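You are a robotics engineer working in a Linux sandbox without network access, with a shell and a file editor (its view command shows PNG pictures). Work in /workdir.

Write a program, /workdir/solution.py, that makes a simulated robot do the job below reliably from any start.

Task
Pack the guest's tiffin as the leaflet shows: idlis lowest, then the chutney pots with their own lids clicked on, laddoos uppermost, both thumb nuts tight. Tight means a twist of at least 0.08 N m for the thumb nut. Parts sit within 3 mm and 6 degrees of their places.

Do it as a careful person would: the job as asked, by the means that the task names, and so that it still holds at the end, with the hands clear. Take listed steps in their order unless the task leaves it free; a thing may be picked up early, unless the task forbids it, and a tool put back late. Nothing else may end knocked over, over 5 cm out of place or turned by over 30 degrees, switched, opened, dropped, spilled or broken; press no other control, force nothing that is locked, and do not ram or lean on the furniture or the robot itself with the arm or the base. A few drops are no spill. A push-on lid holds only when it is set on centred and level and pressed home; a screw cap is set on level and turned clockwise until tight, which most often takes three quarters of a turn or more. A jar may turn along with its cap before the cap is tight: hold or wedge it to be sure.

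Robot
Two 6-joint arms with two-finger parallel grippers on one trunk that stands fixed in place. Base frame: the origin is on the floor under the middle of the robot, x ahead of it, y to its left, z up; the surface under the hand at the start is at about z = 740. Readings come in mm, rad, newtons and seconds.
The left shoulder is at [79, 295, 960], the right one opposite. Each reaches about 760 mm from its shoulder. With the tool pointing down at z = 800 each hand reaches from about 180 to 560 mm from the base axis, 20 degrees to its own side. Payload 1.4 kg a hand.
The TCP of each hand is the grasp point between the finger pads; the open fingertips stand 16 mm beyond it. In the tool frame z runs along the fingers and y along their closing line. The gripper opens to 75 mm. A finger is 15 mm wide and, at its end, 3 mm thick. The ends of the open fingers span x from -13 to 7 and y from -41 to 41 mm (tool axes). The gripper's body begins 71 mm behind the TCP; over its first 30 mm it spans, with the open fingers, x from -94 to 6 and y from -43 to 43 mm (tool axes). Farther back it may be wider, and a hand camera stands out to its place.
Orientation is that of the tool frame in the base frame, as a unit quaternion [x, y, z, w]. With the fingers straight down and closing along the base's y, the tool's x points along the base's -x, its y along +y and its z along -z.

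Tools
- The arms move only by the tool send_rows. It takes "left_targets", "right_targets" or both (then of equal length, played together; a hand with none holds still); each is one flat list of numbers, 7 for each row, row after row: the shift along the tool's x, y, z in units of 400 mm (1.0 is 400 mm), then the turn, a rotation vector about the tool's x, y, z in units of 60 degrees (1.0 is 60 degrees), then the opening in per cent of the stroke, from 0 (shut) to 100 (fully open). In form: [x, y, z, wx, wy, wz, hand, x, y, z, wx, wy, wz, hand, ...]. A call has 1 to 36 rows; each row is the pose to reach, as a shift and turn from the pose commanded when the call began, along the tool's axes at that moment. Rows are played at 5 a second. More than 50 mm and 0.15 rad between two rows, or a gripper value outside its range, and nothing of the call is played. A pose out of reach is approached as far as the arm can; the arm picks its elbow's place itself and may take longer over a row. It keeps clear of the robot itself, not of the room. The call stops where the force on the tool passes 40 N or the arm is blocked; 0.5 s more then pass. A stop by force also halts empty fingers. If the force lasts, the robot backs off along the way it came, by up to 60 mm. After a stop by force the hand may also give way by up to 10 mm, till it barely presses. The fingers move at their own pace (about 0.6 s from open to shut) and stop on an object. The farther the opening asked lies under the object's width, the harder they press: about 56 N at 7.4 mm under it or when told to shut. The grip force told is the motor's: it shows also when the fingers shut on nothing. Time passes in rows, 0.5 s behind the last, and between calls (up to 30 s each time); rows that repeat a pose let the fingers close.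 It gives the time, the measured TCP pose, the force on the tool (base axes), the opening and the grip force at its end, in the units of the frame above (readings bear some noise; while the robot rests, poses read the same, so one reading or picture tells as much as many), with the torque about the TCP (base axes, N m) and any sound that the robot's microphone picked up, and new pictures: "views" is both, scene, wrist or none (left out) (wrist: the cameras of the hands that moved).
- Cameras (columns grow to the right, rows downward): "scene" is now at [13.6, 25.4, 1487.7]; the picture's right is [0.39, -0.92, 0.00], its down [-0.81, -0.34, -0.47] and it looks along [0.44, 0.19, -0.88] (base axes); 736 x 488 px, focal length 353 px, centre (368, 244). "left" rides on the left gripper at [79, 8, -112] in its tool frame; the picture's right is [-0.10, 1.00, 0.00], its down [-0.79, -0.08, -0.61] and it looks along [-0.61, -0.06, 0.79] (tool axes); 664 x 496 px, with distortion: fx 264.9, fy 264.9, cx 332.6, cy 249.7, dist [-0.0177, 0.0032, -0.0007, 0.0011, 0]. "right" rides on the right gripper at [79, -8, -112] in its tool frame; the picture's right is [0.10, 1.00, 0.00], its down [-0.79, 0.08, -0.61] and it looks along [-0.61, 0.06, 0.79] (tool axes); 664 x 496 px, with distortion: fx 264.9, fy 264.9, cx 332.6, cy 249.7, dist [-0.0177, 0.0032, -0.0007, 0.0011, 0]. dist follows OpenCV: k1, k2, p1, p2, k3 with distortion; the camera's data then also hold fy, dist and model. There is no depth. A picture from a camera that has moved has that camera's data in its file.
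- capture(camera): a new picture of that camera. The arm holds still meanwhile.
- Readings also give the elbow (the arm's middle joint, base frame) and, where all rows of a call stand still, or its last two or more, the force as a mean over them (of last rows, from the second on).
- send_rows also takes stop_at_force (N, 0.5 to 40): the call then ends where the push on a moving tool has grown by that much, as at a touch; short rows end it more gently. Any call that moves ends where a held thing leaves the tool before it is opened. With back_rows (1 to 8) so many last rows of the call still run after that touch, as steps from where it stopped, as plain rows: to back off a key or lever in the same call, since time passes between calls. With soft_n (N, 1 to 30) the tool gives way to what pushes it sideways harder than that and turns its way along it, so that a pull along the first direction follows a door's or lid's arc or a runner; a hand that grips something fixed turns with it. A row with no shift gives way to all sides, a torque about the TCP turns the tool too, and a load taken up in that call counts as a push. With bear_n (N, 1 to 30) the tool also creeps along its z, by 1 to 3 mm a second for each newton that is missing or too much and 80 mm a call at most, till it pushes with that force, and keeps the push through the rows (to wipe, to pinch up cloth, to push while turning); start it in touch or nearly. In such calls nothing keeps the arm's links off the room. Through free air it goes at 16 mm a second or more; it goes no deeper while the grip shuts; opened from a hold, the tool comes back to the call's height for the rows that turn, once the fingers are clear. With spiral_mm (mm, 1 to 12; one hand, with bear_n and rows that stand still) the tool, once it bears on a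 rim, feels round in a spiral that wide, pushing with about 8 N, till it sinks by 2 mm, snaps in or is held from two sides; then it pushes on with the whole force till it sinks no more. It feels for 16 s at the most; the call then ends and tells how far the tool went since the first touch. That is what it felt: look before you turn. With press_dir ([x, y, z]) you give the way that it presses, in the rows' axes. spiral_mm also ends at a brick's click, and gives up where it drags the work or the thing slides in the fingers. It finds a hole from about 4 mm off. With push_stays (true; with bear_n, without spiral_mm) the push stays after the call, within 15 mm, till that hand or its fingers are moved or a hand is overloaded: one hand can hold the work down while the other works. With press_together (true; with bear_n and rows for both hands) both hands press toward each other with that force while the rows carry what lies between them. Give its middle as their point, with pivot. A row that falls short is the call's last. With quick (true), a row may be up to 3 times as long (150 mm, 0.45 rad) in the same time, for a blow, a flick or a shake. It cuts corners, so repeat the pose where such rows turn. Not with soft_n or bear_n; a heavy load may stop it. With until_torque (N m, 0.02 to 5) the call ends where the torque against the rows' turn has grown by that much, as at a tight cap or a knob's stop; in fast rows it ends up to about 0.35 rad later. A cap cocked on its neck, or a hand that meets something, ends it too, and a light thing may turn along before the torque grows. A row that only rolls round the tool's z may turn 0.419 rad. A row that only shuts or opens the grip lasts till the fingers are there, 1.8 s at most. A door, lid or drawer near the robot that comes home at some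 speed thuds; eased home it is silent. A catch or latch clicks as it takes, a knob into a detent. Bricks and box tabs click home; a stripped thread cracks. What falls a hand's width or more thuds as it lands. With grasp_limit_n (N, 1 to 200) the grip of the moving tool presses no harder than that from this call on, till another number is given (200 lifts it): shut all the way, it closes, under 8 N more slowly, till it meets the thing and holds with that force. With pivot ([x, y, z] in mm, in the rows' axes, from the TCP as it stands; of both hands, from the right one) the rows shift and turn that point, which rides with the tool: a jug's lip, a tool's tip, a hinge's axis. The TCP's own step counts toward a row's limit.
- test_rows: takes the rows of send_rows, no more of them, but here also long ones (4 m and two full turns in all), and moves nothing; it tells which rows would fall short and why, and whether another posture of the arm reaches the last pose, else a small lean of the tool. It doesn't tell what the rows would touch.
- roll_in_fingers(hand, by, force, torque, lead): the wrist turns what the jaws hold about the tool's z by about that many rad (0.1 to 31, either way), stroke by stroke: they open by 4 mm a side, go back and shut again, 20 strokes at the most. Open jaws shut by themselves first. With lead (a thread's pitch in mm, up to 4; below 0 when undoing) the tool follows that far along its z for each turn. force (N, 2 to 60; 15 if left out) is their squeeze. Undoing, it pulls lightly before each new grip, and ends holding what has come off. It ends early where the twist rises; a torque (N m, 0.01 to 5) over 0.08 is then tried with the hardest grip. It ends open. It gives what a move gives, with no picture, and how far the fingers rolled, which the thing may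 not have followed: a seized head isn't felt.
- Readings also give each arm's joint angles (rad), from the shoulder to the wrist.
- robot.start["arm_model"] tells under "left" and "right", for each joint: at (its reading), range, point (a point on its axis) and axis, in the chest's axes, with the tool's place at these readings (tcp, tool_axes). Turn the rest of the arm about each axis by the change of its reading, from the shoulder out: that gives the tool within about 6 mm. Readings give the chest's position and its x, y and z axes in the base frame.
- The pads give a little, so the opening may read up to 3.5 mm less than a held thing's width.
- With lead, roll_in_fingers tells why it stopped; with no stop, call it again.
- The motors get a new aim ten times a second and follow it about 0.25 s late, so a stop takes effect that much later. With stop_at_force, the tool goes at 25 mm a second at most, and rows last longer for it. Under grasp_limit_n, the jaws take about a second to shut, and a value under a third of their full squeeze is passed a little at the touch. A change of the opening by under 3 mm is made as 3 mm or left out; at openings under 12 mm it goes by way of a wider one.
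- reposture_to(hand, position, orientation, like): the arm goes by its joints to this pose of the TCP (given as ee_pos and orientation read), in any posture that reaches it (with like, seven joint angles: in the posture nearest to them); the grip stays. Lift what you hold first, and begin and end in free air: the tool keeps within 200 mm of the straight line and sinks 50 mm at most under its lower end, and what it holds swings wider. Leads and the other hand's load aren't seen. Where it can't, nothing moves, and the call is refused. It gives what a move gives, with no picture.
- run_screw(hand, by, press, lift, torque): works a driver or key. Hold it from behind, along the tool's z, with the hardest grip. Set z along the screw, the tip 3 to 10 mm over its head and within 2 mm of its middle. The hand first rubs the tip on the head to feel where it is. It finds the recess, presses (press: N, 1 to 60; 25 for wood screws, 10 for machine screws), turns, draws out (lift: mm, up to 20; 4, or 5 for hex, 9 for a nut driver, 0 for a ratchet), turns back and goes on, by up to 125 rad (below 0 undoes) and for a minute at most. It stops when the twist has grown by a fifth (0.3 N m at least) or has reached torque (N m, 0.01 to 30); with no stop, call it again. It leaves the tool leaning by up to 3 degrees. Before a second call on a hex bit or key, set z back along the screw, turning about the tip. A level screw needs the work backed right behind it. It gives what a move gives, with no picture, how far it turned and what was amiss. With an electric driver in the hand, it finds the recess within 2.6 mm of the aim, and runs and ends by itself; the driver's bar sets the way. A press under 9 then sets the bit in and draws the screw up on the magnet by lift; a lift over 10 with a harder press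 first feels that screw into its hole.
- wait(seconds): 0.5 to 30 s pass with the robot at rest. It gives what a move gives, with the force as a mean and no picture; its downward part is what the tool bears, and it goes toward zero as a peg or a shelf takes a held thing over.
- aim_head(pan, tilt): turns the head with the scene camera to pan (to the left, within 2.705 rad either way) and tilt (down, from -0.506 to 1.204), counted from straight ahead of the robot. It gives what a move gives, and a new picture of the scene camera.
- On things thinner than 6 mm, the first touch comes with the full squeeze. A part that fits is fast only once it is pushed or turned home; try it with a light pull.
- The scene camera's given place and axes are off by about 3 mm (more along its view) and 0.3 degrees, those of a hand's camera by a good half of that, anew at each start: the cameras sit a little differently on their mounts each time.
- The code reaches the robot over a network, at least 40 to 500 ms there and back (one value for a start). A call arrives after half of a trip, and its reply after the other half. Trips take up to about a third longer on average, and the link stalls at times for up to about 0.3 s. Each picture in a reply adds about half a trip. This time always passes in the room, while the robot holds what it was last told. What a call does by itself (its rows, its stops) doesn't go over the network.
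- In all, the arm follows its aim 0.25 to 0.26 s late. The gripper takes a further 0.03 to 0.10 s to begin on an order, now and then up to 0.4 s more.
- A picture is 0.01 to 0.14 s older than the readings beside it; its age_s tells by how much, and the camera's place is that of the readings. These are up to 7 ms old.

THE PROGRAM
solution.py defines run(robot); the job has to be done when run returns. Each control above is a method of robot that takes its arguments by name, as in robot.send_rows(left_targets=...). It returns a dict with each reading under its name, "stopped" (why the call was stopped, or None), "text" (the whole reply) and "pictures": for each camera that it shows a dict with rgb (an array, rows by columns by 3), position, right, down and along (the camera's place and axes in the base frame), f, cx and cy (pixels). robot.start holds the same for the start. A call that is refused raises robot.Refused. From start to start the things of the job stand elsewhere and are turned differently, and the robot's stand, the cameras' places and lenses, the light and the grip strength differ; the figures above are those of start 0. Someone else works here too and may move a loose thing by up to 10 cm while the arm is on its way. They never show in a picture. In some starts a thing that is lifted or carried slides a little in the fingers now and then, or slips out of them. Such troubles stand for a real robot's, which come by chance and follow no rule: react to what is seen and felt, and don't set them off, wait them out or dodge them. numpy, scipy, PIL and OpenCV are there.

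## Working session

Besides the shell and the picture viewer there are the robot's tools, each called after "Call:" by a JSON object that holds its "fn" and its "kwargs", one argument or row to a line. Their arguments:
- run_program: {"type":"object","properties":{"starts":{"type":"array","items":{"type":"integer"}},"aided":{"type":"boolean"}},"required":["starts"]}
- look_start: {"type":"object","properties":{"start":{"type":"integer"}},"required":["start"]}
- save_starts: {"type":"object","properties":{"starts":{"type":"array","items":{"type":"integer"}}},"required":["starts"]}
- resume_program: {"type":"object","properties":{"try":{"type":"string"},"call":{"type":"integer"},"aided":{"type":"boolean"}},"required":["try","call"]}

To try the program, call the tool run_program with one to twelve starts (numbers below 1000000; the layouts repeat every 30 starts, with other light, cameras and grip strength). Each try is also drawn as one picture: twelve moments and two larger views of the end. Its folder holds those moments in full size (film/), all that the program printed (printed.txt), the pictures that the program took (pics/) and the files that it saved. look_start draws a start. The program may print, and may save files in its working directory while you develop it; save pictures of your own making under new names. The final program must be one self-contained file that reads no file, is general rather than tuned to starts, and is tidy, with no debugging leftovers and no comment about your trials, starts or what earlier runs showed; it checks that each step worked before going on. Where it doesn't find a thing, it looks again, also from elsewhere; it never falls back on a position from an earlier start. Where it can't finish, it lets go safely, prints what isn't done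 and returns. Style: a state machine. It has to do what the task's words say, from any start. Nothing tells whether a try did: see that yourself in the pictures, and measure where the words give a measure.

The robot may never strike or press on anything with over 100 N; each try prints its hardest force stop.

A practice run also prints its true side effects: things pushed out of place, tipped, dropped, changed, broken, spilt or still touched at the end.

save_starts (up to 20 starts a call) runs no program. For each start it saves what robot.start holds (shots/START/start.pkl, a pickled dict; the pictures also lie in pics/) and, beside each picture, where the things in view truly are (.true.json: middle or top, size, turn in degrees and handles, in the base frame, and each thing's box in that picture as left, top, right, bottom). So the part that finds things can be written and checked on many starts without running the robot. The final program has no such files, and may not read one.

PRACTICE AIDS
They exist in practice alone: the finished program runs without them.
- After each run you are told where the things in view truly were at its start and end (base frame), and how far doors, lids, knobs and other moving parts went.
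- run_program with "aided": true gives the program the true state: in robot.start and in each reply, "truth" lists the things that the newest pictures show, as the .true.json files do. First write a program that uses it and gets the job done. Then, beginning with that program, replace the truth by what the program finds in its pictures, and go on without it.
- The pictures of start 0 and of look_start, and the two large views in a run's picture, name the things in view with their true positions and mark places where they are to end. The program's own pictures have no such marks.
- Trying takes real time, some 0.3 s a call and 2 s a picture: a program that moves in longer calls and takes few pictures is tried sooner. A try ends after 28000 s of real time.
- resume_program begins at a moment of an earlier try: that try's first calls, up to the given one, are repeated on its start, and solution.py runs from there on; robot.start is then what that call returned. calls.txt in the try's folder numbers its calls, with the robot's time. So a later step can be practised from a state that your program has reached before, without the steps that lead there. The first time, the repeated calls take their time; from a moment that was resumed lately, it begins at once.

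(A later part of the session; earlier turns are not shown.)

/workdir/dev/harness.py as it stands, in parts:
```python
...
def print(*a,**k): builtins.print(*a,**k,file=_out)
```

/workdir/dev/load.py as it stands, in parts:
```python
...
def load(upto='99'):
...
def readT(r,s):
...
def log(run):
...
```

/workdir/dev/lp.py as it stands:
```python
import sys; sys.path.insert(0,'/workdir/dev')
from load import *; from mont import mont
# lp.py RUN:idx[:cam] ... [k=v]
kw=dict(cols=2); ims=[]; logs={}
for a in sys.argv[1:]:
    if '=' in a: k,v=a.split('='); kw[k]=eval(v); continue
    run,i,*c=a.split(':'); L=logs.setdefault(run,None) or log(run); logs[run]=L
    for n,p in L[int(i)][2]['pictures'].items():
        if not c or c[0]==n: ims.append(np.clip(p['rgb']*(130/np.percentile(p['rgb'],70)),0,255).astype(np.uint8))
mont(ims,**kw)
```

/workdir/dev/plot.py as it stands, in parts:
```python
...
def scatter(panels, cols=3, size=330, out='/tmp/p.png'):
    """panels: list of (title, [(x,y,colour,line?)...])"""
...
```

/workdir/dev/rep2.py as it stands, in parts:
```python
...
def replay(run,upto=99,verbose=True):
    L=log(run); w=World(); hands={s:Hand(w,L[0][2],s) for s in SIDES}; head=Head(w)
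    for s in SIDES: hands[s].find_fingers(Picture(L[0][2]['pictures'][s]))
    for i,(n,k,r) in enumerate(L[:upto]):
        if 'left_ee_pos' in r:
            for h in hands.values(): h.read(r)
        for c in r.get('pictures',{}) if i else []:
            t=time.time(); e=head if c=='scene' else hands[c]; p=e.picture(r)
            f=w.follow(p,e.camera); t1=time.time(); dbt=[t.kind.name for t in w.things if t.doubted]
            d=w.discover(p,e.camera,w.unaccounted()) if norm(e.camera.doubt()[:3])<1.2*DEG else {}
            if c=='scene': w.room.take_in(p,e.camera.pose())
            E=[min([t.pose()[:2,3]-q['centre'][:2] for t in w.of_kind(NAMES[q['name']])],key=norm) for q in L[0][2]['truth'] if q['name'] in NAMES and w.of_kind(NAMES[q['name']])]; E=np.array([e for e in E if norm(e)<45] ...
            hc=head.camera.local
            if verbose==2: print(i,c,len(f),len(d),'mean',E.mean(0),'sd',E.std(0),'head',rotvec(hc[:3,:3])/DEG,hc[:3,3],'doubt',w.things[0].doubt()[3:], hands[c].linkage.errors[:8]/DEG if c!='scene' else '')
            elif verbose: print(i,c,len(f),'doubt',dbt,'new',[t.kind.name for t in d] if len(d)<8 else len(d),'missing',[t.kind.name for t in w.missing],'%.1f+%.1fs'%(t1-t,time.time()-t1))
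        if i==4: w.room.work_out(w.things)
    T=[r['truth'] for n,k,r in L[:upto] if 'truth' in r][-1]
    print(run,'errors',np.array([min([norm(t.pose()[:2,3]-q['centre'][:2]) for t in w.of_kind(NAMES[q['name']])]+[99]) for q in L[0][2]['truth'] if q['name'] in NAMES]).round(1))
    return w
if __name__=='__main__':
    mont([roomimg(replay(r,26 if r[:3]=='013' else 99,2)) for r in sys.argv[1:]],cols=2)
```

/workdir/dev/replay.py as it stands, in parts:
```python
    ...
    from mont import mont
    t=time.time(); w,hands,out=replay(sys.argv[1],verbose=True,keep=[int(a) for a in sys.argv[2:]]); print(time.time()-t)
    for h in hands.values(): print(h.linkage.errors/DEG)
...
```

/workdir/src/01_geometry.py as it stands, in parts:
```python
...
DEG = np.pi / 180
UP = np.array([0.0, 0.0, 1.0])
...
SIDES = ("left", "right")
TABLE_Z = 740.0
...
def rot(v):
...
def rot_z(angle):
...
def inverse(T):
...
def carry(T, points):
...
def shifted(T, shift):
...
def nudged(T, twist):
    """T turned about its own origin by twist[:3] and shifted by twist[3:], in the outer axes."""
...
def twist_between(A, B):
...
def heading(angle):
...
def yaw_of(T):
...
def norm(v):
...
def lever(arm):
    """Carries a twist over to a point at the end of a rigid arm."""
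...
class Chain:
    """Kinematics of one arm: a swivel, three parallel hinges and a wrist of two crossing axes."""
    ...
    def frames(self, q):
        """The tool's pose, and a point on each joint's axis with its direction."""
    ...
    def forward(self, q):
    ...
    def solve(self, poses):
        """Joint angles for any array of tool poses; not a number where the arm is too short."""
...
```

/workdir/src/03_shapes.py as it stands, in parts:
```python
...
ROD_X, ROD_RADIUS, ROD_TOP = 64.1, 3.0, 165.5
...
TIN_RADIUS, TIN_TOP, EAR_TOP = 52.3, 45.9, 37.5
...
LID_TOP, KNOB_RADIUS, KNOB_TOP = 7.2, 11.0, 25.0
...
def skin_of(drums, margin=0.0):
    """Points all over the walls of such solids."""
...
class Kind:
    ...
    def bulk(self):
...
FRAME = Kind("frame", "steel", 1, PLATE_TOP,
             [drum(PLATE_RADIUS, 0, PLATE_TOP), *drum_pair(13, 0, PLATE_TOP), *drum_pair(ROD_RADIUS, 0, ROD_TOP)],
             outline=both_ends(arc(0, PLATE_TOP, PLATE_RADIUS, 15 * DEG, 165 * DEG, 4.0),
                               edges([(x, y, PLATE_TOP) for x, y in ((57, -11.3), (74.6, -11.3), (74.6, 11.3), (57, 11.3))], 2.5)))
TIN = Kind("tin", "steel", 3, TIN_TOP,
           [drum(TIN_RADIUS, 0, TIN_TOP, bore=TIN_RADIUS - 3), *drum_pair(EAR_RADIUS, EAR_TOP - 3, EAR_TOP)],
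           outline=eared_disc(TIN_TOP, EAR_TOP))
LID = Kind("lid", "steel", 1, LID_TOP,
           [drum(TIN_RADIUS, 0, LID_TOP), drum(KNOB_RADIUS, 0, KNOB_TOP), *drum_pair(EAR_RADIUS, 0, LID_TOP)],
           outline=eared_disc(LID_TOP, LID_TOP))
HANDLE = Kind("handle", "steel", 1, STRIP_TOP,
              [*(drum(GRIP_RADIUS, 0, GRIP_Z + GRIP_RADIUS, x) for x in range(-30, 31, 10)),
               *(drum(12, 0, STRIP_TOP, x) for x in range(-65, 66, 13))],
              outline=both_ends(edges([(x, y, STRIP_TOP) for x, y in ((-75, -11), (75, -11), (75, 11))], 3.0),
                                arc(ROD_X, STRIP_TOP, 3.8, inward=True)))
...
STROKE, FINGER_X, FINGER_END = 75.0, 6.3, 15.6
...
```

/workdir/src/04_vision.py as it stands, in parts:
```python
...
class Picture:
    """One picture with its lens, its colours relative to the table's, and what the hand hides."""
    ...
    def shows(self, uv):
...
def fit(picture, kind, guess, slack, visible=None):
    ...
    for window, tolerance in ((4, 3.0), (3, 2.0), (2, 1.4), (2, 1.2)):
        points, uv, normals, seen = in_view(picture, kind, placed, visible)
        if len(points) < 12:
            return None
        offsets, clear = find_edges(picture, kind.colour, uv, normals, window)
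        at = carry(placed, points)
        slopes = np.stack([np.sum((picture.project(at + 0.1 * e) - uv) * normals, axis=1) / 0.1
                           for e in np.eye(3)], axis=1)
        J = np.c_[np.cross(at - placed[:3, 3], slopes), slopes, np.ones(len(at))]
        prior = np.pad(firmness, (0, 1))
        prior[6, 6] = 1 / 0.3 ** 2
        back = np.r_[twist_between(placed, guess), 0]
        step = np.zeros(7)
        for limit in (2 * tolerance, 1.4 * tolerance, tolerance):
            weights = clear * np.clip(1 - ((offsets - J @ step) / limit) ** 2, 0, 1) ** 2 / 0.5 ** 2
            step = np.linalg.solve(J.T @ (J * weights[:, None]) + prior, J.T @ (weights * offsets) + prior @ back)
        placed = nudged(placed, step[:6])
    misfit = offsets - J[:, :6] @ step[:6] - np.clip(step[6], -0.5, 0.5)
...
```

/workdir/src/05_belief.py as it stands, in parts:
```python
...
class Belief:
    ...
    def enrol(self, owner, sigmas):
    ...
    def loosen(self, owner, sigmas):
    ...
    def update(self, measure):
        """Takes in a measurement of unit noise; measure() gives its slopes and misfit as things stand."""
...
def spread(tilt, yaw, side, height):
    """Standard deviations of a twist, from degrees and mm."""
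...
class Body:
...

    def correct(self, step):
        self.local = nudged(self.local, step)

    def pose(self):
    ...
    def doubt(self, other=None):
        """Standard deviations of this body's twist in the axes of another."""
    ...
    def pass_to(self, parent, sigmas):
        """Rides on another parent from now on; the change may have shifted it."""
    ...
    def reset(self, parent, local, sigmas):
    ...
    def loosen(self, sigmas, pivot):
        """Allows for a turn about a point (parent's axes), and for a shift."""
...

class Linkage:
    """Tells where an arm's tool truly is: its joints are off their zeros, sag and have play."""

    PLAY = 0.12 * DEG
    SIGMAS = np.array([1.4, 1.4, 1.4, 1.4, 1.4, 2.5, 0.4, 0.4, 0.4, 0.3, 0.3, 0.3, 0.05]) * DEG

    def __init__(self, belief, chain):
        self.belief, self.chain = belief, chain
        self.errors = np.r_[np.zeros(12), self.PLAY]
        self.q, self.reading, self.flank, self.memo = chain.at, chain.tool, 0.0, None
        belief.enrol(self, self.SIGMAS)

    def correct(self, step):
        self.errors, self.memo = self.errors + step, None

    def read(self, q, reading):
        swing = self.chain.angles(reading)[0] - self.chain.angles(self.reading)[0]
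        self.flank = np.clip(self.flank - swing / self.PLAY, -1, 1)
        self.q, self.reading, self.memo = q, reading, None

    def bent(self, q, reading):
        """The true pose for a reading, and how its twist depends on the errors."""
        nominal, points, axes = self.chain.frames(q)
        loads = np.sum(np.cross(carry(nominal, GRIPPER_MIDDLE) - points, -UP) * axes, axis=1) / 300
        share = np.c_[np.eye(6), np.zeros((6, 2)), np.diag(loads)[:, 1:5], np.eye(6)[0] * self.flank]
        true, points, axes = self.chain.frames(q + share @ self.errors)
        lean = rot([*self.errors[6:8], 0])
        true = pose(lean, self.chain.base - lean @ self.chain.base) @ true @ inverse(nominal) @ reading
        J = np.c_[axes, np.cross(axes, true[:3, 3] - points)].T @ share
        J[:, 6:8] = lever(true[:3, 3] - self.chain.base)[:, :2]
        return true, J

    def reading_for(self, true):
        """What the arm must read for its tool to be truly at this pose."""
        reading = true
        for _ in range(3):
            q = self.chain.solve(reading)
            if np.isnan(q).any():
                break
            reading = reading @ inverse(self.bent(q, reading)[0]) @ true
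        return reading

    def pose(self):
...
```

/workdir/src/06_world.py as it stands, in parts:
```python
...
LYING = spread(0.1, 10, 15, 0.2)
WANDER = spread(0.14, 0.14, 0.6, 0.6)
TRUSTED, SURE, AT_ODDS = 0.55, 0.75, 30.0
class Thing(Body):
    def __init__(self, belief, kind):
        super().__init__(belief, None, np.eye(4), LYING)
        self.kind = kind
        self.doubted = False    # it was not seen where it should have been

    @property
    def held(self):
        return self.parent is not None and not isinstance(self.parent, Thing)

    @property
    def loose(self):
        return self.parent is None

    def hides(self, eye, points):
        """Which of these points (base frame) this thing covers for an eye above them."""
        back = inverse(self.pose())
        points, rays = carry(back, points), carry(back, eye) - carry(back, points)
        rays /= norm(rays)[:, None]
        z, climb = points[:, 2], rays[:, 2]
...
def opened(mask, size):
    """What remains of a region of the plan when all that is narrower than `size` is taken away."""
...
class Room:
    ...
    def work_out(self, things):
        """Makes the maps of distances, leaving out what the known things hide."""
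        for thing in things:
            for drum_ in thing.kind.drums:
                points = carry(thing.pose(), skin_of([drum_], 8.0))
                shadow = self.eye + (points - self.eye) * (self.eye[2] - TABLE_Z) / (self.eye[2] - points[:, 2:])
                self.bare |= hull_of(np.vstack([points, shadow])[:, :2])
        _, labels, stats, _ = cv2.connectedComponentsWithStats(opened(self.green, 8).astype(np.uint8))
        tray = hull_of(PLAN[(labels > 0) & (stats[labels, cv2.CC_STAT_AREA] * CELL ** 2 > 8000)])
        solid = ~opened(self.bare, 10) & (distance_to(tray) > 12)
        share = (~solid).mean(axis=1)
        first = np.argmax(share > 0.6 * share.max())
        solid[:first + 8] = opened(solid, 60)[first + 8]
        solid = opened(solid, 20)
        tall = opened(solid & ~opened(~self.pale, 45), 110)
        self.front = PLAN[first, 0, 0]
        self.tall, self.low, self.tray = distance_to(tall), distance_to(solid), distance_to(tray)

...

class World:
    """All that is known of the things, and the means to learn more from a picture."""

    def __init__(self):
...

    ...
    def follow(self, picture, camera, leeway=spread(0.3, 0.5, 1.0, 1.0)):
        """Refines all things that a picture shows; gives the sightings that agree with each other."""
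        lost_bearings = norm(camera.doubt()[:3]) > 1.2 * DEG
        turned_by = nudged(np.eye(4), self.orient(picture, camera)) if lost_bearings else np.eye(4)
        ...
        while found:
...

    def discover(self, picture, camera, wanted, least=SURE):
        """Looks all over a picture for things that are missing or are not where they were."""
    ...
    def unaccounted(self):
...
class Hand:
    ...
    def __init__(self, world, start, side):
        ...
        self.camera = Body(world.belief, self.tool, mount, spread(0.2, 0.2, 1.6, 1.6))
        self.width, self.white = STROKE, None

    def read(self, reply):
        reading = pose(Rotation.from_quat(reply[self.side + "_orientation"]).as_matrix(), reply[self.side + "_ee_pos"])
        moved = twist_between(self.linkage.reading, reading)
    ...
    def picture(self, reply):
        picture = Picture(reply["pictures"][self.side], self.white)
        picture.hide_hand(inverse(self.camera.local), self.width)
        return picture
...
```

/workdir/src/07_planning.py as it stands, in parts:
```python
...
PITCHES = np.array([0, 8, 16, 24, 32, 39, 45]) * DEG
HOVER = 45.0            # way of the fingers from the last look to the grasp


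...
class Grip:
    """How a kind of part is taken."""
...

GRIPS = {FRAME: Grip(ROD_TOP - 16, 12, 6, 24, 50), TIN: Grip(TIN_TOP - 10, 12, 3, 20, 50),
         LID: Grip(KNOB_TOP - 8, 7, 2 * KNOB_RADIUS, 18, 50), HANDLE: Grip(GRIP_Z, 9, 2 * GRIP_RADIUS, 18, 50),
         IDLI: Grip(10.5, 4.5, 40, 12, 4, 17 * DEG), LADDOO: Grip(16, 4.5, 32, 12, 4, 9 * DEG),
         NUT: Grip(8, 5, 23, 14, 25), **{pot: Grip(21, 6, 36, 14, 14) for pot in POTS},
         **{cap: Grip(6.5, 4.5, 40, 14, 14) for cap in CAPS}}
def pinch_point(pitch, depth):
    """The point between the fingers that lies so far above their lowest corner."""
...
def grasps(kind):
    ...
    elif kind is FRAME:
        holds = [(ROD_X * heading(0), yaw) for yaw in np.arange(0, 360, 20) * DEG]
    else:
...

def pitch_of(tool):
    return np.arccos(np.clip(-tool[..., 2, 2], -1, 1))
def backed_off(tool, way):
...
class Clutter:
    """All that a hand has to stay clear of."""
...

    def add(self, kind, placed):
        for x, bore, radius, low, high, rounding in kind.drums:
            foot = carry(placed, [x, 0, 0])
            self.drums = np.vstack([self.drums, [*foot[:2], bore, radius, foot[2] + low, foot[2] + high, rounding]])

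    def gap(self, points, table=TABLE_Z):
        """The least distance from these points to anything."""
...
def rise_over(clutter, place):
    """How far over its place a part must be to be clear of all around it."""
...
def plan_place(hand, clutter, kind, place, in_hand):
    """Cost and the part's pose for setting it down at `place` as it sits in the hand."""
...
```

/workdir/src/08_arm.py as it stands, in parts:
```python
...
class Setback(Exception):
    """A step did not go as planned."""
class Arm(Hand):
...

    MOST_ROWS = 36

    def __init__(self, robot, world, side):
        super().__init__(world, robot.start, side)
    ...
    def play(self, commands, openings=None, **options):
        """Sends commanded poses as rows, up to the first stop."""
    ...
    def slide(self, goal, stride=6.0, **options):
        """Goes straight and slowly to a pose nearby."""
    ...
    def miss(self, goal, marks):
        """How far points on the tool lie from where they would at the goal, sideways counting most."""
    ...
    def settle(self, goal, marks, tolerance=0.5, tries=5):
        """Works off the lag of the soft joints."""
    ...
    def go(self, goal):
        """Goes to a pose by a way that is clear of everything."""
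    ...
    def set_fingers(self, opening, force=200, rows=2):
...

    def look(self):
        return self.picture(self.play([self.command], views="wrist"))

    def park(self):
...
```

```bash
cd /workdir && python3 - <<'EOF'
s=open('src/05_belief.py').read()
a=s.index('class Linkage:'); b=s.index('    def correct(self, step):\n        self.errors')
s=s[:a]+'''class Linkage:
    """Tells where an arm's tool truly is: its joints are off their zeros, sag and have play.

    The errors are six joint offsets, the sag of three joints, the swivel's play, and the base's lean and shift.
    """

    PLAY = 0.12 * DEG
    USUAL = np.r_[np.array([0, 0, 0, 0, 0, 0, 0.38, 0.95, 0, 0.1, 0, -0.7]) * DEG, 0, 0, 1]
    SIGMAS = np.r_[np.array([0.35, 0.4, 0.4, 2.8, 2.1, 2.4, 0.12, 0.3, 0.4, 0.03, 0.2, 0.4]) * DEG, 3.5, 4.0, 2.0]

    def __init__(self, belief, chain):
        self.belief, self.chain = belief, chain
        self.errors = self.USUAL
        self.q, self.reading, self.flank, self.memo = chain.at, chain.tool, 0.0, None
        belief.enrol(self, self.SIGMAS)

'''+s[b:]
a=s.index('        share = np.c_[np.eye(6), np.zeros((6, 2))'); b=s.index('    def reading_for')
s=s[:a]+'''        at_joints, at_base = np.zeros((2, 6, len(self.errors)))
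        at_joints[:, :10] = np.c_[np.eye(6), np.diag(loads)[:, [1, 3, 4]], np.eye(6)[0] * self.flank]
        at_base[[0, 1, 3, 4, 5], 10:] = np.eye(5)
        at_joints[0, 4], at_base[3, 3] = 0.28, 250.0    # the readings make up for most of the way that the wrist strays
        true, points, axes = self.chain.frames(q + at_joints @ self.errors)
        base = pose(np.eye(3), self.chain.base)
        true = nudged(base, at_base @ self.errors) @ inverse(base) @ true @ inverse(nominal) @ reading
        turning = np.c_[axes, np.cross(axes, true[:3, 3] - points)].T
        return true, turning @ at_joints + lever(true[:3, 3] - self.chain.base) @ at_base

'''+s[b:]
s=s.replace("        true, points, axes = self.chain.frames(q + at_joints @ self.errors)\n        base = pose(np.eye(3), self.chain.base)\n        true = nudged(base, at_base @ self.errors) @ inverse(base) @ true @ inverse(nominal) @ reading\n        turning = np.c_[axes, np.cross(axes, true[:3, 3] - points)].T\n        return true, turning @ at_joints + lever(true[:3, 3] - self.chain.base) @ at_base",
"""        true, points, axes = self.chain.frames(q + at_joints @ self.errors)
        true, base = true @ inverse(nominal) @ reading, pose(np.eye(3), self.chain.base)
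        turning = np.c_[axes, np.cross(axes, true[:3, 3] - points)].T
        J = turning @ at_joints + lever(true[:3, 3] - self.chain.base) @ at_base
        return nudged(base, at_base @ self.errors) @ inverse(base) @ true, J""")
open('src/05_belief.py','w').write(s)
s=open('src/06_world.py').read()
s=s.replace("WANDER = spread(0.14, 0.14, 0.6, 0.6)","WANDER = spread(0.09, 0.09, 0.35, 0.35)")
s=s.replace("            for drum_ in thing.kind.drums:\n                points = carry(thing.pose(), skin_of([drum_], 8.0))","            for solid in [solid for solid in thing.kind.drums if solid[2] > ROD_RADIUS]:\n                points = carry(thing.pose(), skin_of([solid], 8.0))")
s=s.replace("tall = opened(solid & ~opened(~self.pale, 45), 110)","tall = opened(solid & ~opened(~self.pale, 70), 110)")
open('src/06_world.py','w').write(s)
s=open('dev/rep2.py').read()
s=s.replace("else 99,2))","else 99,int(sys.argv[1])))").replace("sys.argv[1:]]","sys.argv[2:]]").replace("hands[c].linkage.errors[:8]/DEG","np.r_[hands[c].linkage.errors[:6]/DEG,hands[c].linkage.errors[12:]]")
open('dev/rep2.py','w').write(s)
EOF
export OMP_NUM_THREADS=1; python3 dev/rep2.py 2 009_start7 | cut -c1-200 | awk 'NR%2==1'; python3 dev/rep2.py 0 009_start0 009_start2 009_start14 009_start21 009_start28 013_start28 | cut -c1-200
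```

```text
3 scene 0 19 mean [-2.12 -2.4 ] sd [1.35 1.24] head [ 0.11  0.   -0.  ] [-0.36 -0.14 -3.55] doubt [3.38 3.18 0.2 ] 
5 left 10 0 mean [ 0.42 -0.64] sd [0.58 1.38] head [ 0.12 -0.07  0.21] [ 1.75 -3.66 -2.75] doubt [2.05 2.48 0.19] [-0.04 -0.29 -0.29 -5.39  0.5  -1.47  0.39  2.01  1.91]
7 left 4 0 mean [ 0.6  -0.24] sd [0.66 1.22] head [ 0.14 -0.08  0.15] [ 1.58 -3.35 -2.  ] doubt [1.89 2.41 0.19] [ 0.17 -0.08 -0.45 -5.74  0.23 -1.3  -1.53  1.36  3.7 ]
9 left 11 0 mean [ 1.58 -0.65] sd [0.7  1.53] head [ 0.17 -0.04  0.16] [ 1.34 -3.67 -2.78] doubt [1.77 2.38 0.19] [ 0.11 -0.14 -0.64 -5.98 -0.09 -1.38 -2.24  0.39  4.9 ]
11 left 15 0 mean [ 1.52 -0.73] sd [0.73 1.59] head [ 0.14 -0.04  0.14] [ 1.3  -4.1  -3.01] doubt [1.72 2.35 0.18] [ 0.16 -0.17 -0.62 -5.93 -0.09 -1.41 -2.34  0.65  4.44]
16 left 2 0 mean [ 1.3  -0.58] sd [0.65 1.57] head [ 0.12 -0.06  0.15] [ 1.46 -4.21 -3.22] doubt [1.7  2.33 0.18] [ 0.17 -0.13 -0.34 -6.23 -0.01 -1.39 -1.31  0.71  6.17]
22 left 1 0 mean [ 1.36 -0.64] sd [0.65 1.59] head [ 0.12 -0.06  0.15] [ 1.43 -4.26 -3.28] doubt [1.7  2.33 0.18] [ 0.16 -0.11 -0.37 -6.21 -0.   -1.39 -1.4   0.62  6.06]
26 right 12 0 mean [ 1.41 -0.01] sd [0.61 1.53] head [ 0.16 -0.07  0.18] [ 1.07 -3.76 -2.85] doubt [1.49 2.07 0.17] [ 0.12  0.04 -0.12  0.63 -1.62  3.22  0.02 -6.38  1.68]
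28 right 16 1 mean [1.28 0.12] sd [0.56 1.45] head [ 0.17 -0.08  0.2 ] [ 1.2  -3.47 -2.52] doubt [1.45 2.02 0.16] [ 0.18  0.43 -0.18  0.66 -1.8   3.26 -0.26 -6.7   2.72]
30 right 11 0 mean [0.97 0.18] sd [0.5  1.38] head [ 0.15 -0.09  0.22] [ 1.33 -3.53 -2.37] doubt [1.43 2.01 0.16] [ 0.18  0.42 -0.17  0.65 -1.74  3.33 -0.31 -6.47  2.18]
35 right 7 0 mean [0.77 0.14] sd [0.48 1.32] head [ 0.15 -0.09  0.24] [ 1.39 -3.48 -2.22] doubt [1.4  2.   0.15] [ 0.23  0.39 -0.14  0.67 -1.7   3.37 -0.27 -6.51  1.95]
41 right 8 0 mean [0.68 0.29] sd [0.46 1.28] head [ 0.15 -0.11  0.24] [ 1.48 -3.41 -2.04] doubt [1.39 2.   0.15] [ 0.23  0.44 -0.18  0.65 -1.7   3.36 -0.56 -6.42  1.82]
009_start7 errors [ 1.5 91.8  2.6  3.7  1.   0.9  1.2  0.7  0.6  0.6  1.5  1.5  0.8  1.5  0.4  1. ]
009_start0 errors [0.9 1.2 2.1 1.  1.8 0.4 1.6 1.8 2.  0.9 1.5 1.4 1.7 2.4 1.3 0.8]
009_start2 errors [2.4 1.9 2.8 2.2 3.9 0.9 2.  2.2 2.5 1.4 1.6 1.9 2.1 0.9 2.4 0.7]
009_start14 errors [0.7 1.  2.3 1.6 2.5 0.5 1.9 2.8 2.2 1.9 2.4 2.3 1.  3.4 1.5 2.1]
009_start21 errors [1.4 0.6 2.2 1.5 2.1 0.8 1.9 2.3 2.  1.6 1.4 1.9 2.  2.6 1.8 0.2]
009_start28 errors [1.7 1.1 2.4 1.5 3.6 0.8 2.6 2.8 2.5 2.  2.5 3.  2.9 2.6 1.6 1.3]
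013_start28 errors [1.6 1.2 2.6 1.6 4.1 0.7 2.5 2.9 2.4 2.1 2.5 3.1 2.8 2.8 1.7 1.2]
```

View /tmp/m.png

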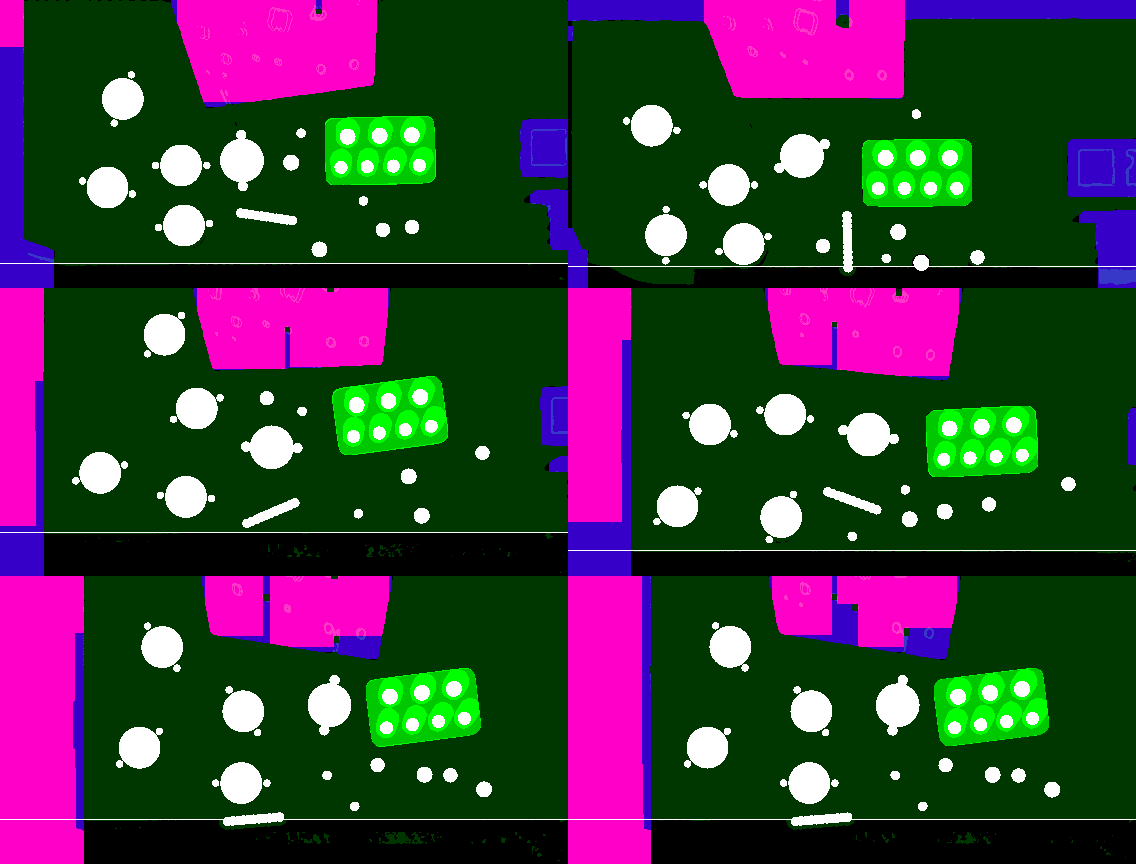

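```bash
cd /workdir && sed -i 's/solid = ~opened(self.bare, 10) \&/solid = ~opened(self.bare, 22) \&/' src/06_world.py
cat > dev/stiff.py <<'EOF'
import sys,time; sys.path.insert(0,'/workdir/dev')
from load import *; import load as LD; sol=LD.load('06'); from sol import *
from plot import scatter
def commands(L,side):
    ch=Chain(L[0][2],side); C=ch.tool
    for i,(n,k,r) in enumerate(L):
        if n=='send_rows' and side+'_targets' in k:
            row=np.array(k[side+'_targets'][-7:]); C=C@pose(rot(row[3:6]*60*DEG),row[:3]*400)
            if r['stopped']: C=readT(r,side)
            yield i,ch,C,r
if __name__=='__main__':
    X=[];Y=[]
    for run in sys.argv[1:]:
      L=log(run)
      for side in SIDES:
        for i,ch,C,r in commands(L,side):
            T=readT(r,side); q=ch.solve(T); qc=ch.solve(C); _,pts,ax=ch.frames(q)
            J=np.c_[ax,np.cross(ax,T[:3,3]-pts)/1000]; X.append(q-qc); Y.append(J@np.r_[r[side+'_ft_torque'],r[side+'_ft_force']])
    X=np.array(X);Y=np.array(Y); ok=np.isfinite(X).all(1); X=X[ok];Y=Y[ok]
    print([np.polyfit(X[:,j],Y[:,j],1) for j in range(6)])
    scatter([('j%d'%j,[(X[:,j],Y[:,j])]) for j in range(6)])
EOF
python3 dev/stiff.py 013_start28; python3 dev/lp.py 013_start28:113 013_start28:69 009_start28:19 009_start28:22 scale=1.3 "crop=(60,20,600,380)"
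```

```text
[array([59.51, -0.01]), array([74.79,  0.11]), array([79.53,  0.1 ]), array([9.38, 0.05]), array([ 9.03, -0.01]), array([ 6.56, -0.01])]
```

View /tmp/p.png

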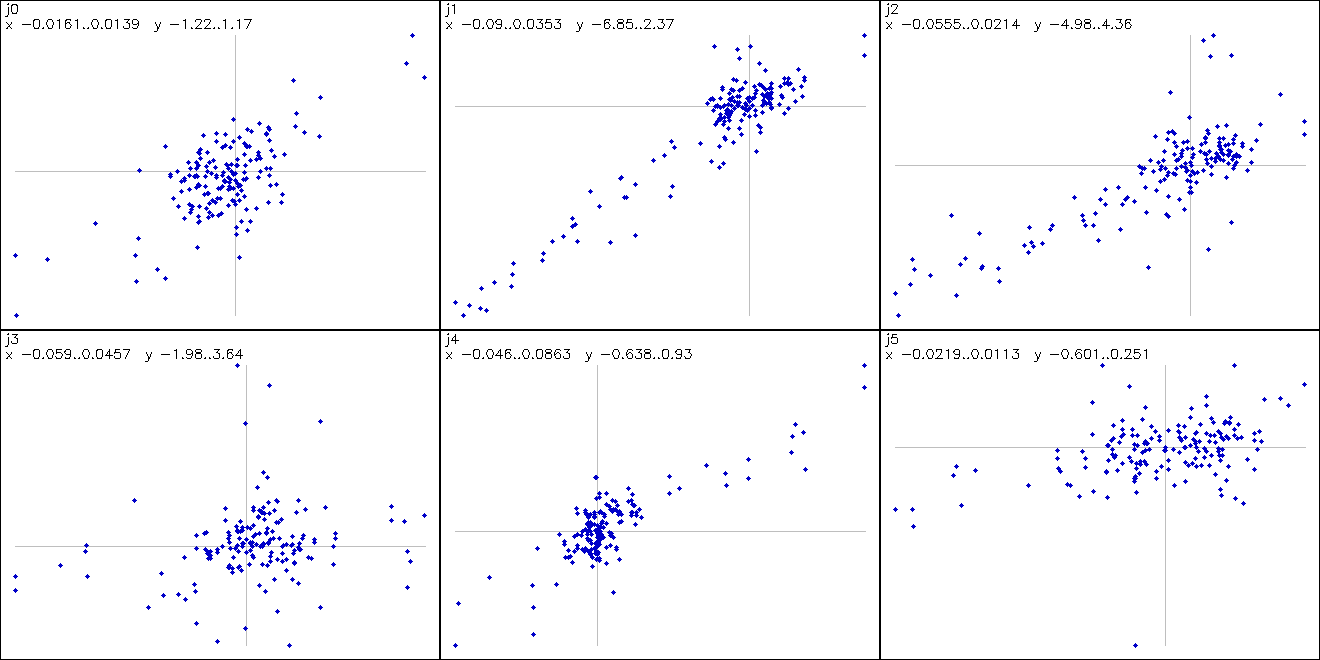

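View /tmp/m.png

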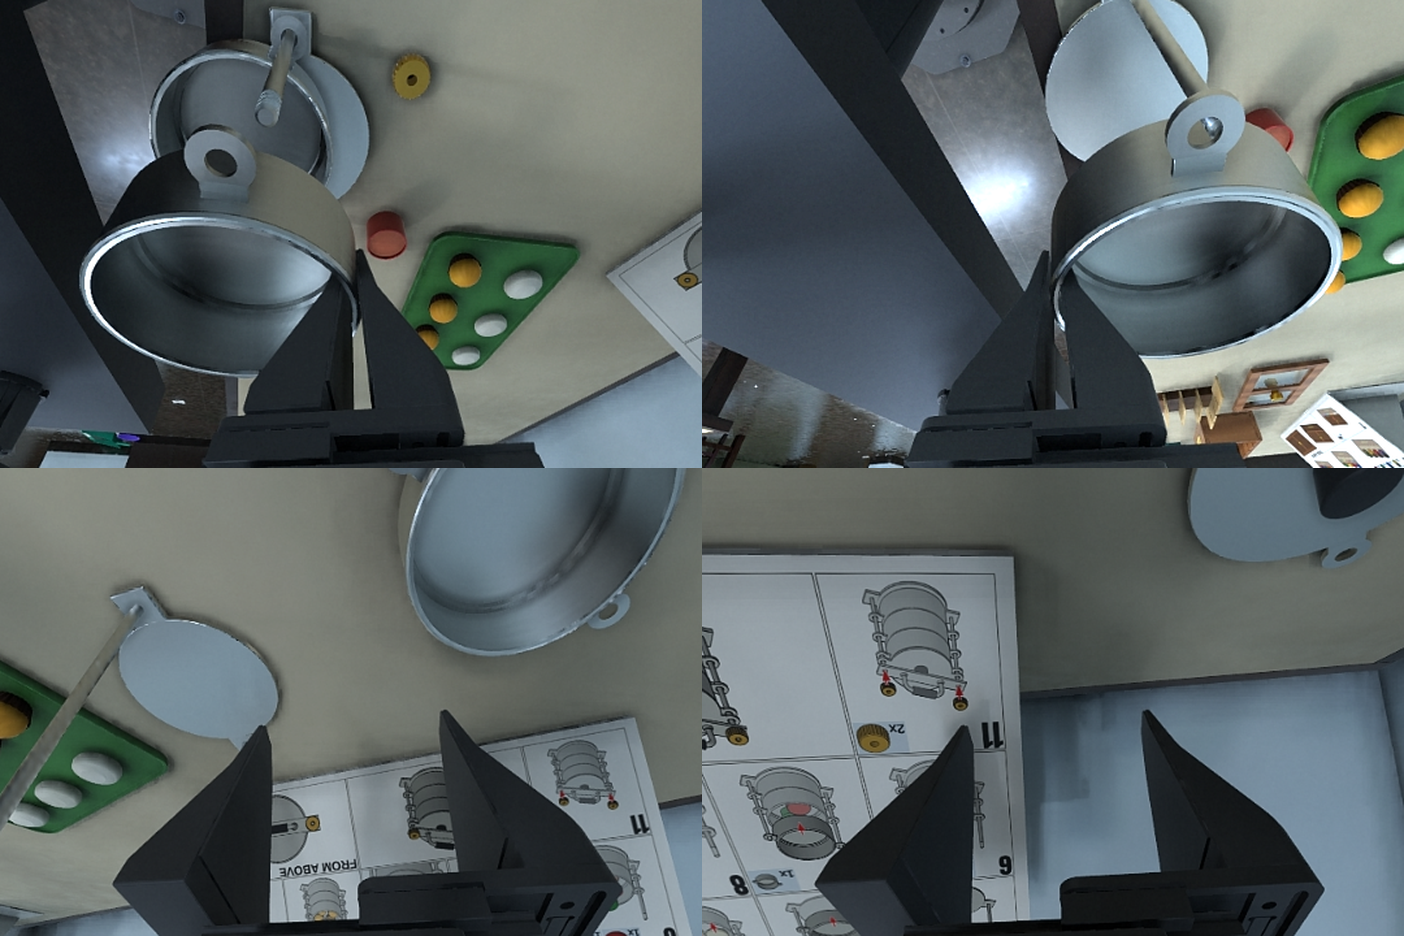

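```bash
cd /workdir && python3 - <<'EOF'
s=open('src/04_vision.py').read()
s=s.replace("""        J = np.c_[np.cross(at - placed[:3, 3], slopes), slopes, np.ones(len(at))]
""","""        turns = np.cross(at - placed[:3, 3], slopes)
        if kind.outline is None:
            turns -= np.outer(turns @ placed[:3, 2], placed[:3, 2])
        J = np.c_[turns, slopes, np.ones(len(at))]
""")
open('src/04_vision.py','w').write(s)

s=open('src/06_world.py').read()
s=s.replace("self.width, self.white = STROKE, None","self.width, self.whites = STROKE, []")
s=s.replace('''        picture = Picture(reply["pictures"][self.side], self.white)
''','''        """The hand camera's picture; its first pictures, from high above, tell the table's colour."""
        if len(self.whites) < 5:
            self.whites.append(Picture(reply["pictures"][self.side]).white)
        picture = Picture(reply["pictures"][self.side], np.median(self.whites, axis=0))
''')
open('src/06_world.py','w').write(s)

s=open('src/07_planning.py').read()
s=s.replace("FRAME: Grip(ROD_TOP - 16, 12, 6, 24, 50)","FRAME: Grip(ROD_TOP - 28, 12, 6, 24, 200)").replace("TIN: Grip(TIN_TOP - 10, 12, 3, 20, 50)","TIN: Grip(TIN_TOP - 12, 12, 3, 20, 200)")
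s=s.replace("holds = [(ROD_X * heading(0), yaw) for yaw in np.arange(0, 360, 20) * DEG]","holds = [(ROD_X * heading(0), side * a) for a in np.arange(70, 111, 20) * DEG for side in (1, -1)]")
s=s.replace('''    def add(self, kind, placed):
        for x, bore, radius, low, high, rounding in kind.drums:
            foot = carry(placed, [x, 0, 0])
            self.drums = np.vstack([self.drums, [*foot[:2], bore, radius, foot[2] + low, foot[2] + high, rounding]])

''','')
s=s.replace('''def pitch_of(tool):''','''def pinch_of(kind, grasp):
    """The point of a part (its own axes) at which a grasp pinches it."""
    return carry(grasp, pinch_point(pitch_of(grasp), GRIPS[kind].depth))


def pitch_of(tool):''')
s+='''def table_spots(xs, ys, yaws):
    return np.array([pose(rot_z(yaw), [x, y, TABLE_Z]) for x in xs for y in ys for yaw in yaws])


def spot_gaps(world, thing, spots):
    """For each spot, how far a thing set down there lies within the bare table, and from each other thing."""
    rim = thing.kind.bulk[thing.kind.bulk[:, 2] == 0]
    points = rim @ spots[:, :3, :3].transpose(0, 2, 1) + spots[:, None, :3, 3]
    gaps = {}
    for other in world.things:
        if other is not thing and not other.held:
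            gaps[other] = np.min([norm(spots[:, :2, 3] + x * spots[:, :2, 0] - carry(other.pose(), [at, 0, 0])[:2]) - radius - reach
                                  for x, _, radius, *_ in thing.kind.drums for at, _, reach, *_ in other.kind.drums], axis=0)
    return world.room.free(points).min(axis=1), gaps


def remoteness(hands, spots):
    """The cost of working at these spots with all of these hands."""
    way = np.max([norm(spots[:, :2, 3] - hand.chain.base[:2]) for hand in hands], axis=0)
    return np.maximum(way - 400, 0) / 12 + np.maximum(310 - spots[:, 0, 3], 0) / 8


def plan_stand(world, hands, frame):
    """Where the frame is to stand so that both hands reach all of it, and the things in the way there."""
    spots = np.concatenate([[frame.pose()], table_spots(range(270, 460, 10), range(-120, 180, 10), np.arange(0, 180, 15) * DEG)])
    free, gaps = spot_gaps(world, frame, spots)
    cost = remoteness(hands, spots) + 1e3 * (free < 6) + 0.5 * np.abs(np.cos(np.arctan2(spots[:, 1, 0], spots[:, 0, 0])))
    cost[1:] += 2
    for other, gap in gaps.items():
        fixed = other.kind.floor > TABLE_Z or other.kind is TIN
        cost += np.where(gap < ELBOW_ROOM, 1e3 if fixed else 5.0, 3 * np.clip((65 - gap) / (65 - ELBOW_ROOM), 0, 1) ** 2)
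    best = np.argmin(cost)
    return spots[best], [other for other, gap in gaps.items() if gap[best] < ELBOW_ROOM]


def plan_aside(world, hands, thing, stand):
    """Free spots, best first, where these hands can take a thing up again with the fingers straight down."""
    spots = table_spots(range(250, 560, 15), range(-420, 430, 15), np.arange(0, 180, 45 if thing.kind.skin is None else 180) * DEG)
    free, gaps = spot_gaps(world, thing, spots)
    gap = np.min([*gaps.values(), norm(spots[:, :2, 3] - stand[:2, 3]) - FRAME.radius - thing.kind.radius - 25], axis=0)
    cost = remoteness(hands, spots) + 1e3 * (free < 10) + 1e3 * (gap < 20) + np.maximum(55 - gap, 0) / 6
    return [spots[i] for i in np.argsort(cost)[:40:8] if cost[i] < 1e3]


'''
s=s.replace("HOVER = 45.0            # way of the fingers from the last look to the grasp\n","HOVER = 45.0            # way of the fingers from the first look to the grasp\nELBOW_ROOM = 30.0       # that the frame keeps from other things\n")
open('src/07_planning.py','w').write(s)

s=open('src/08_arm.py').read()
s=s.replace("    MOST_ROWS = 36\n","    MOST_ROWS = 36\n    STIFFNESS = np.array([80, 80, 80, 10, 10, 10]) * 1e3    # of the joints, N mm per rad\n")
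s=s.replace('''    def look(self):
        return self.picture(self.play([self.command], views="wrist"))
''','''    def bearing(self, start, force):
        """The command that makes the soft joints bear down with a force where `start` holds them."""
        q = self.chain.solve(start)
        _, points, axes = self.chain.frames(q)
        tips = carry(start, [0, 0, FINGER_END])
        return self.chain.forward(q + np.sum(np.cross(tips - points, -force * UP) * axes, axis=1) / self.STIFFNESS)

    def look(self, least=SURE):
        """Takes a picture and learns from it; gives the things that it shows."""
        picture = self.picture(self.play([self.command], views="wrist"))
        found = self.world.follow(picture, self.camera)
        if self.calibrated:
            found.update(self.world.discover(picture, self.camera, self.world.unaccounted(), least))
        return found
''')
open('src/08_arm.py','w').write(s)
s=open('src/06_world.py').read()
s=s.replace('''    def read(self, reply):
        reading = pose(Rot''','''    @property
    def calibrated(self):
        return not adrift(self.camera)

    def read(self, reply):
        reading = pose(Rot''')
s=s.replace("lost_bearings = norm(camera.doubt()[:3]) > 1.2 * DEG","lost_bearings = adrift(camera)")
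s=s.replace('''class World:''','''def adrift(camera):
    """Whether too little is known of a camera's axes to look for each thing by itself."""
    return norm(camera.doubt()[:3]) > 1.2 * DEG


class World:''')
open('src/06_world.py','w').write(s)
EOF
cat > src/09_skills.py <<'EOF'
# ------------------------------------------------------------------ handling

FINGERTIPS = np.array([[0, 20, 10.0], [0, -20, 10.0]])
SLIDING = spread(1.0, 1.0, 0.6, 0.6)
# Height of the underside of a part's holes above its foot.
HOLES_AT = {TIN: EAR_TOP - 3, LID: LID_TOP - 3, HANDLE: 0.0}


def marks_of(kind):
    """Two points of a part that tell how well it lies."""
    x = ROD_X if kind.skin is None else 0.0
    return np.array([[x, 0, HOLES_AT.get(kind, 0.0)], [-x, 0, HOLES_AT.get(kind, 0.0)]])


class Worker(Arm):
    """What one hand can do with the parts."""

    def __init__(self, robot, world, side):
        super().__init__(robot, world, side)
        self.pinch = None       # where the load is held, tool axes

    def sight(self, thing):
        """Makes sure that a thing is still where the hand is heading."""
        before = thing.pose()
        if thing not in self.look():
            raise Setback("the %s is not to be seen" % thing.kind.name)
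        moved = twist_between(before, thing.pose())
        if norm(moved[3:]) > 10 or (thing.kind.skin is None and norm(moved[:3]) > 10 * DEG):
            raise Setback("the %s has moved" % thing.kind.name)

    def grips(self, kind):
        width = GRIPS[kind].width
        return max(0.5 * width, width - 9, 1.8) < self.width < width + 6

    def pick(self, thing, grasp):
        kind, grip = thing.kind, GRIPS[thing.kind]

        def goal(back):
            return backed_off(thing.pose() @ grasp, back)

        self.set_fingers(grip.width + grip.gap, rows=1)
        self.go(shifted(goal(HOVER), 10 * UP))
        self.sight(thing)
        near = kind.height - grip.height + grip.depth + 4
        self.slide(goal(near), 10)
        self.sight(thing)
        self.settle(goal(near), FINGERTIPS, 1.2)
        self.slide(goal(0))
        if self.settle(goal(0), FINGERTIPS, 0.7) > 3:
            raise Setback("the fingers do not get down to the %s" % kind.name)
        self.set_fingers(0, grip.force, 3)
        if not self.grips(kind):
            raise Setback("the fingers missed the %s" % kind.name)
        in_hand = inverse(self.pose()) @ thing.pose()
        self.pinch = carry(in_hand, pinch_of(kind, grasp)) * [1, 0, 1]
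        self.load = thing
        thing.reset(self.tool, shifted(in_hand, self.pinch - carry(in_hand, pinch_of(kind, grasp))), np.zeros(6))
        thing.loosen(np.r_[np.array([2.5, 2.5, 3.0]) * DEG, 1.2, 0.6, 1.2], self.pinch)
        self.slide(shifted(self.pose(), 12 * UP))

    def watch(self, sliding=1.0):
        """Measures how the load sits in the fingers; tells whether it was seen."""
        thing = self.load
        for share in (sliding, 5.0):
            if not self.grips(thing.kind):
                raise Setback("the %s has slipped out" % thing.kind.name)
            thing.loosen(share * SLIDING * [1, 1, 1, 1, 0.3, 1], self.pinch)
            if thing in self.look():
                return True
        return False

    def bring_over(self, target):
        """Carries the load over the pose target(); gives the tool's pose for each height above that."""
        thing, clutter = self.load, Clutter(self.world)
        placed = plan_place(self, clutter, thing.kind, target(), thing.local)[1]
        if placed is None:
            raise Setback("the %s cannot be put in as it is held" % thing.kind.name)
        variant = inverse(target()) @ placed

        def goal(height):
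            return shifted(target() @ variant @ inverse(thing.local), height * UP)

        self.go(goal(rise_over(clutter, target())))
        if not self.watch(2.0):
            raise Setback("the %s is not to be seen in the fingers" % thing.kind.name)
        return goal

    def line_up(self, goal, height, tolerance):
        """Brings the load exactly over its place."""
        for _ in range(3):
            self.watch(0.4)
            marks = carry(self.load.local, marks_of(self.load.kind))
            if self.miss(goal(height), marks) < 1.3 * tolerance:
                return
            self.settle(goal(height), marks, tolerance)

    def let_go(self, base, wider):
        """Opens the fingers and rises clear."""
        thing, self.load = self.load, None
        self.set_fingers(max(self.width, GRIPS[thing.kind].width) + wider, rows=3)
        placed = thing.pose()
        if base is None:
            thing.reset(None, pose(rot_z(yaw_of(placed)), [*placed[:2, 3], TABLE_Z]), spread(0.1, 3, 3, 0.2))
        else:
            thing.pass_to(base, spread(2, 1.5, 1.5, 1.5))
            if thing.kind.skin is not None or abs(yaw_of(thing.local)) > 90 * DEG:
                thing.local = thing.local @ pose(rot_z(np.pi if thing.kind.skin is None else -yaw_of(thing.local)), np.zeros(3))
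        grip = GRIPS[thing.kind]
        self.slide(shifted(self.pose(), (thing.kind.height - grip.height + grip.depth + 12) * UP))

    def set_down(self, base, target):
        """Puts the load on the table or into a tin."""
        thing = self.load
        goal = self.bring_over(target)
        heights = (12.0,) if base is None else (base.kind.height + 2, 5.0)
        for height in heights:
            self.slide(goal(height), 10)
            self.line_up(goal, height, 0.6 if base else 2.0)
        self.slide(goal(0))
        self.settle(goal(-0.3), carry(thing.local, marks_of(thing.kind)), 0.6 if base else 2.0, 3)
        self.let_go(base, 5 if base else 12)

    def thread(self, frame, base, target):
        """Lowers the load with its holes over the rods."""
        thing = self.load
        goal, marks = self.bring_over(target), marks_of(thing.kind)
        entry = carry(frame.pose(), ROD_TOP * UP)[2] - carry(target(), marks)[:, 2].mean()
        within = max(entry - 9, 1.0)

        def held_up(height):
            return (carry(thing.pose(), marks) - carry(target(), marks))[:, 2].max() - height

        for _ in range(5):
            self.slide(goal(entry + 5), 10)
            self.line_up(goal, entry + 4, 0.5)
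            self.slide(goal(within), 2.5)
            if self.watch(2.0) and held_up(within) < 4.5:
                break
        else:
            raise Setback("the %s does not go onto the rods" % thing.kind.name)
        for height in np.linspace(within, 4, 2 + int(within / 60))[1:]:
            if within > 6:
                self.slide(goal(height), 8)
                self.watch()
        self.slide(goal(-1.5), 3)
        self.watch()
        self.let_go(base, 10)

    def press(self, cap, tool):
        """Presses a pot's lid home with the shut fingers; tells whether it clicked."""
        def goal(height):
            return shifted(cap.pose() @ tool, height * UP)

        self.slide(goal(12))
        self.set_fingers(0, 10)
        self.look()
        self.slide(goal(3))
        self.settle(goal(3), FINGERTIPS * [1, 0, 1], 0.7)
        self.slide(goal(-1), 2)
        start = self.command
        for low, high in ((0, 12), (12, 21), (21, 30)):
            forces = [*np.linspace(low, high, 6)[1:], high]
            clicked = "click" in self.play([self.bearing(start, force) for force in forces])["text"]
            if clicked:
                break
        self.play([self.bearing(start, force) for force in np.linspace(high, 0, 8)])
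        self.slide(goal(25))
        return clicked


EOF
grep -rh "click\|sound\|heard" runs/*/calls.txt runs/*/printed.txt 2>/dev/null | head; python3 - <<'EOF'
import sys; sys.path.insert(0,'/workdir/dev')
from load import *
L=log('013_start28'); print(L[133][2].keys()); print(L[133][2]['text']); print(set(l for n,k,r in L for l in r['text'].split('\n') if 'ound' in l or 'thud' in l))
EOF
```

```text
dict_keys(['stopped', 'text', 'clock', 'left_ee_pos', 'left_orientation', 'left_ft_force', 'left_mean force', 'left_ft_torque', 'left_width', 'left_grip_force', 'left_joint angles', 'left_elbow', 'right_ee_pos', 'right_orientation', 'right_ft_force', 'right_mean force', 'right_ft_torque', 'right_width', 'right_grip_force', 'right_joint angles', 'right_elbow', "left joints allow a turn about the tool's z of", 'chest position', 'chest axes', 'head pan, tilt', 'truth', 'pictures'])
clock: 266.6
left_ee_pos: [330.1, -34.6, 819.1]
left_orientation: [0.558, 0.821, -0.086, 0.089]
left_ft_force: [2.9, -2.1, 6.6]
left_mean force: [1.92, -1.5, 7.82]
left_ft_torque: [0.05, 0.33, 0.03]
left_width: 12.9
left_grip_force: 1.0
left_joint angles: [0.878, 0.686, 0.0, 1.538, 0.698, 1.456, -0.304]
left_elbow: [179.9, 155.9, 1164.2]
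right_ee_pos: [395.5, -304.5, 1259.7]
right_orientation: [0.004, 0.787, 0.011, 0.617]
right_ft_force: [0.9, -0.6, -0.3]
right_mean force: [0.21, -0.07, -0.09]
right_ft_torque: [0.03, 0.01, -0.02]
right_width: 75.0
right_grip_force: 0.1
right_joint angles: [-0.042, -0.407, 0.0, 1.545, 0.674, 1.517, 0.01]
right_elbow: [-24.1, -296.1, 1202.1]
left joints allow a turn about the tool's z of: [1.745, -2.443]
chest position: [-0.2, 0.0, 959.8]
chest axes: [[1.0, 0.0, 0.0001], [0.0, 1.0, 0.0], [-0.0001, 0.0, 1.0]]
head pan, tilt: [-0.148, 1.0]
set()
```

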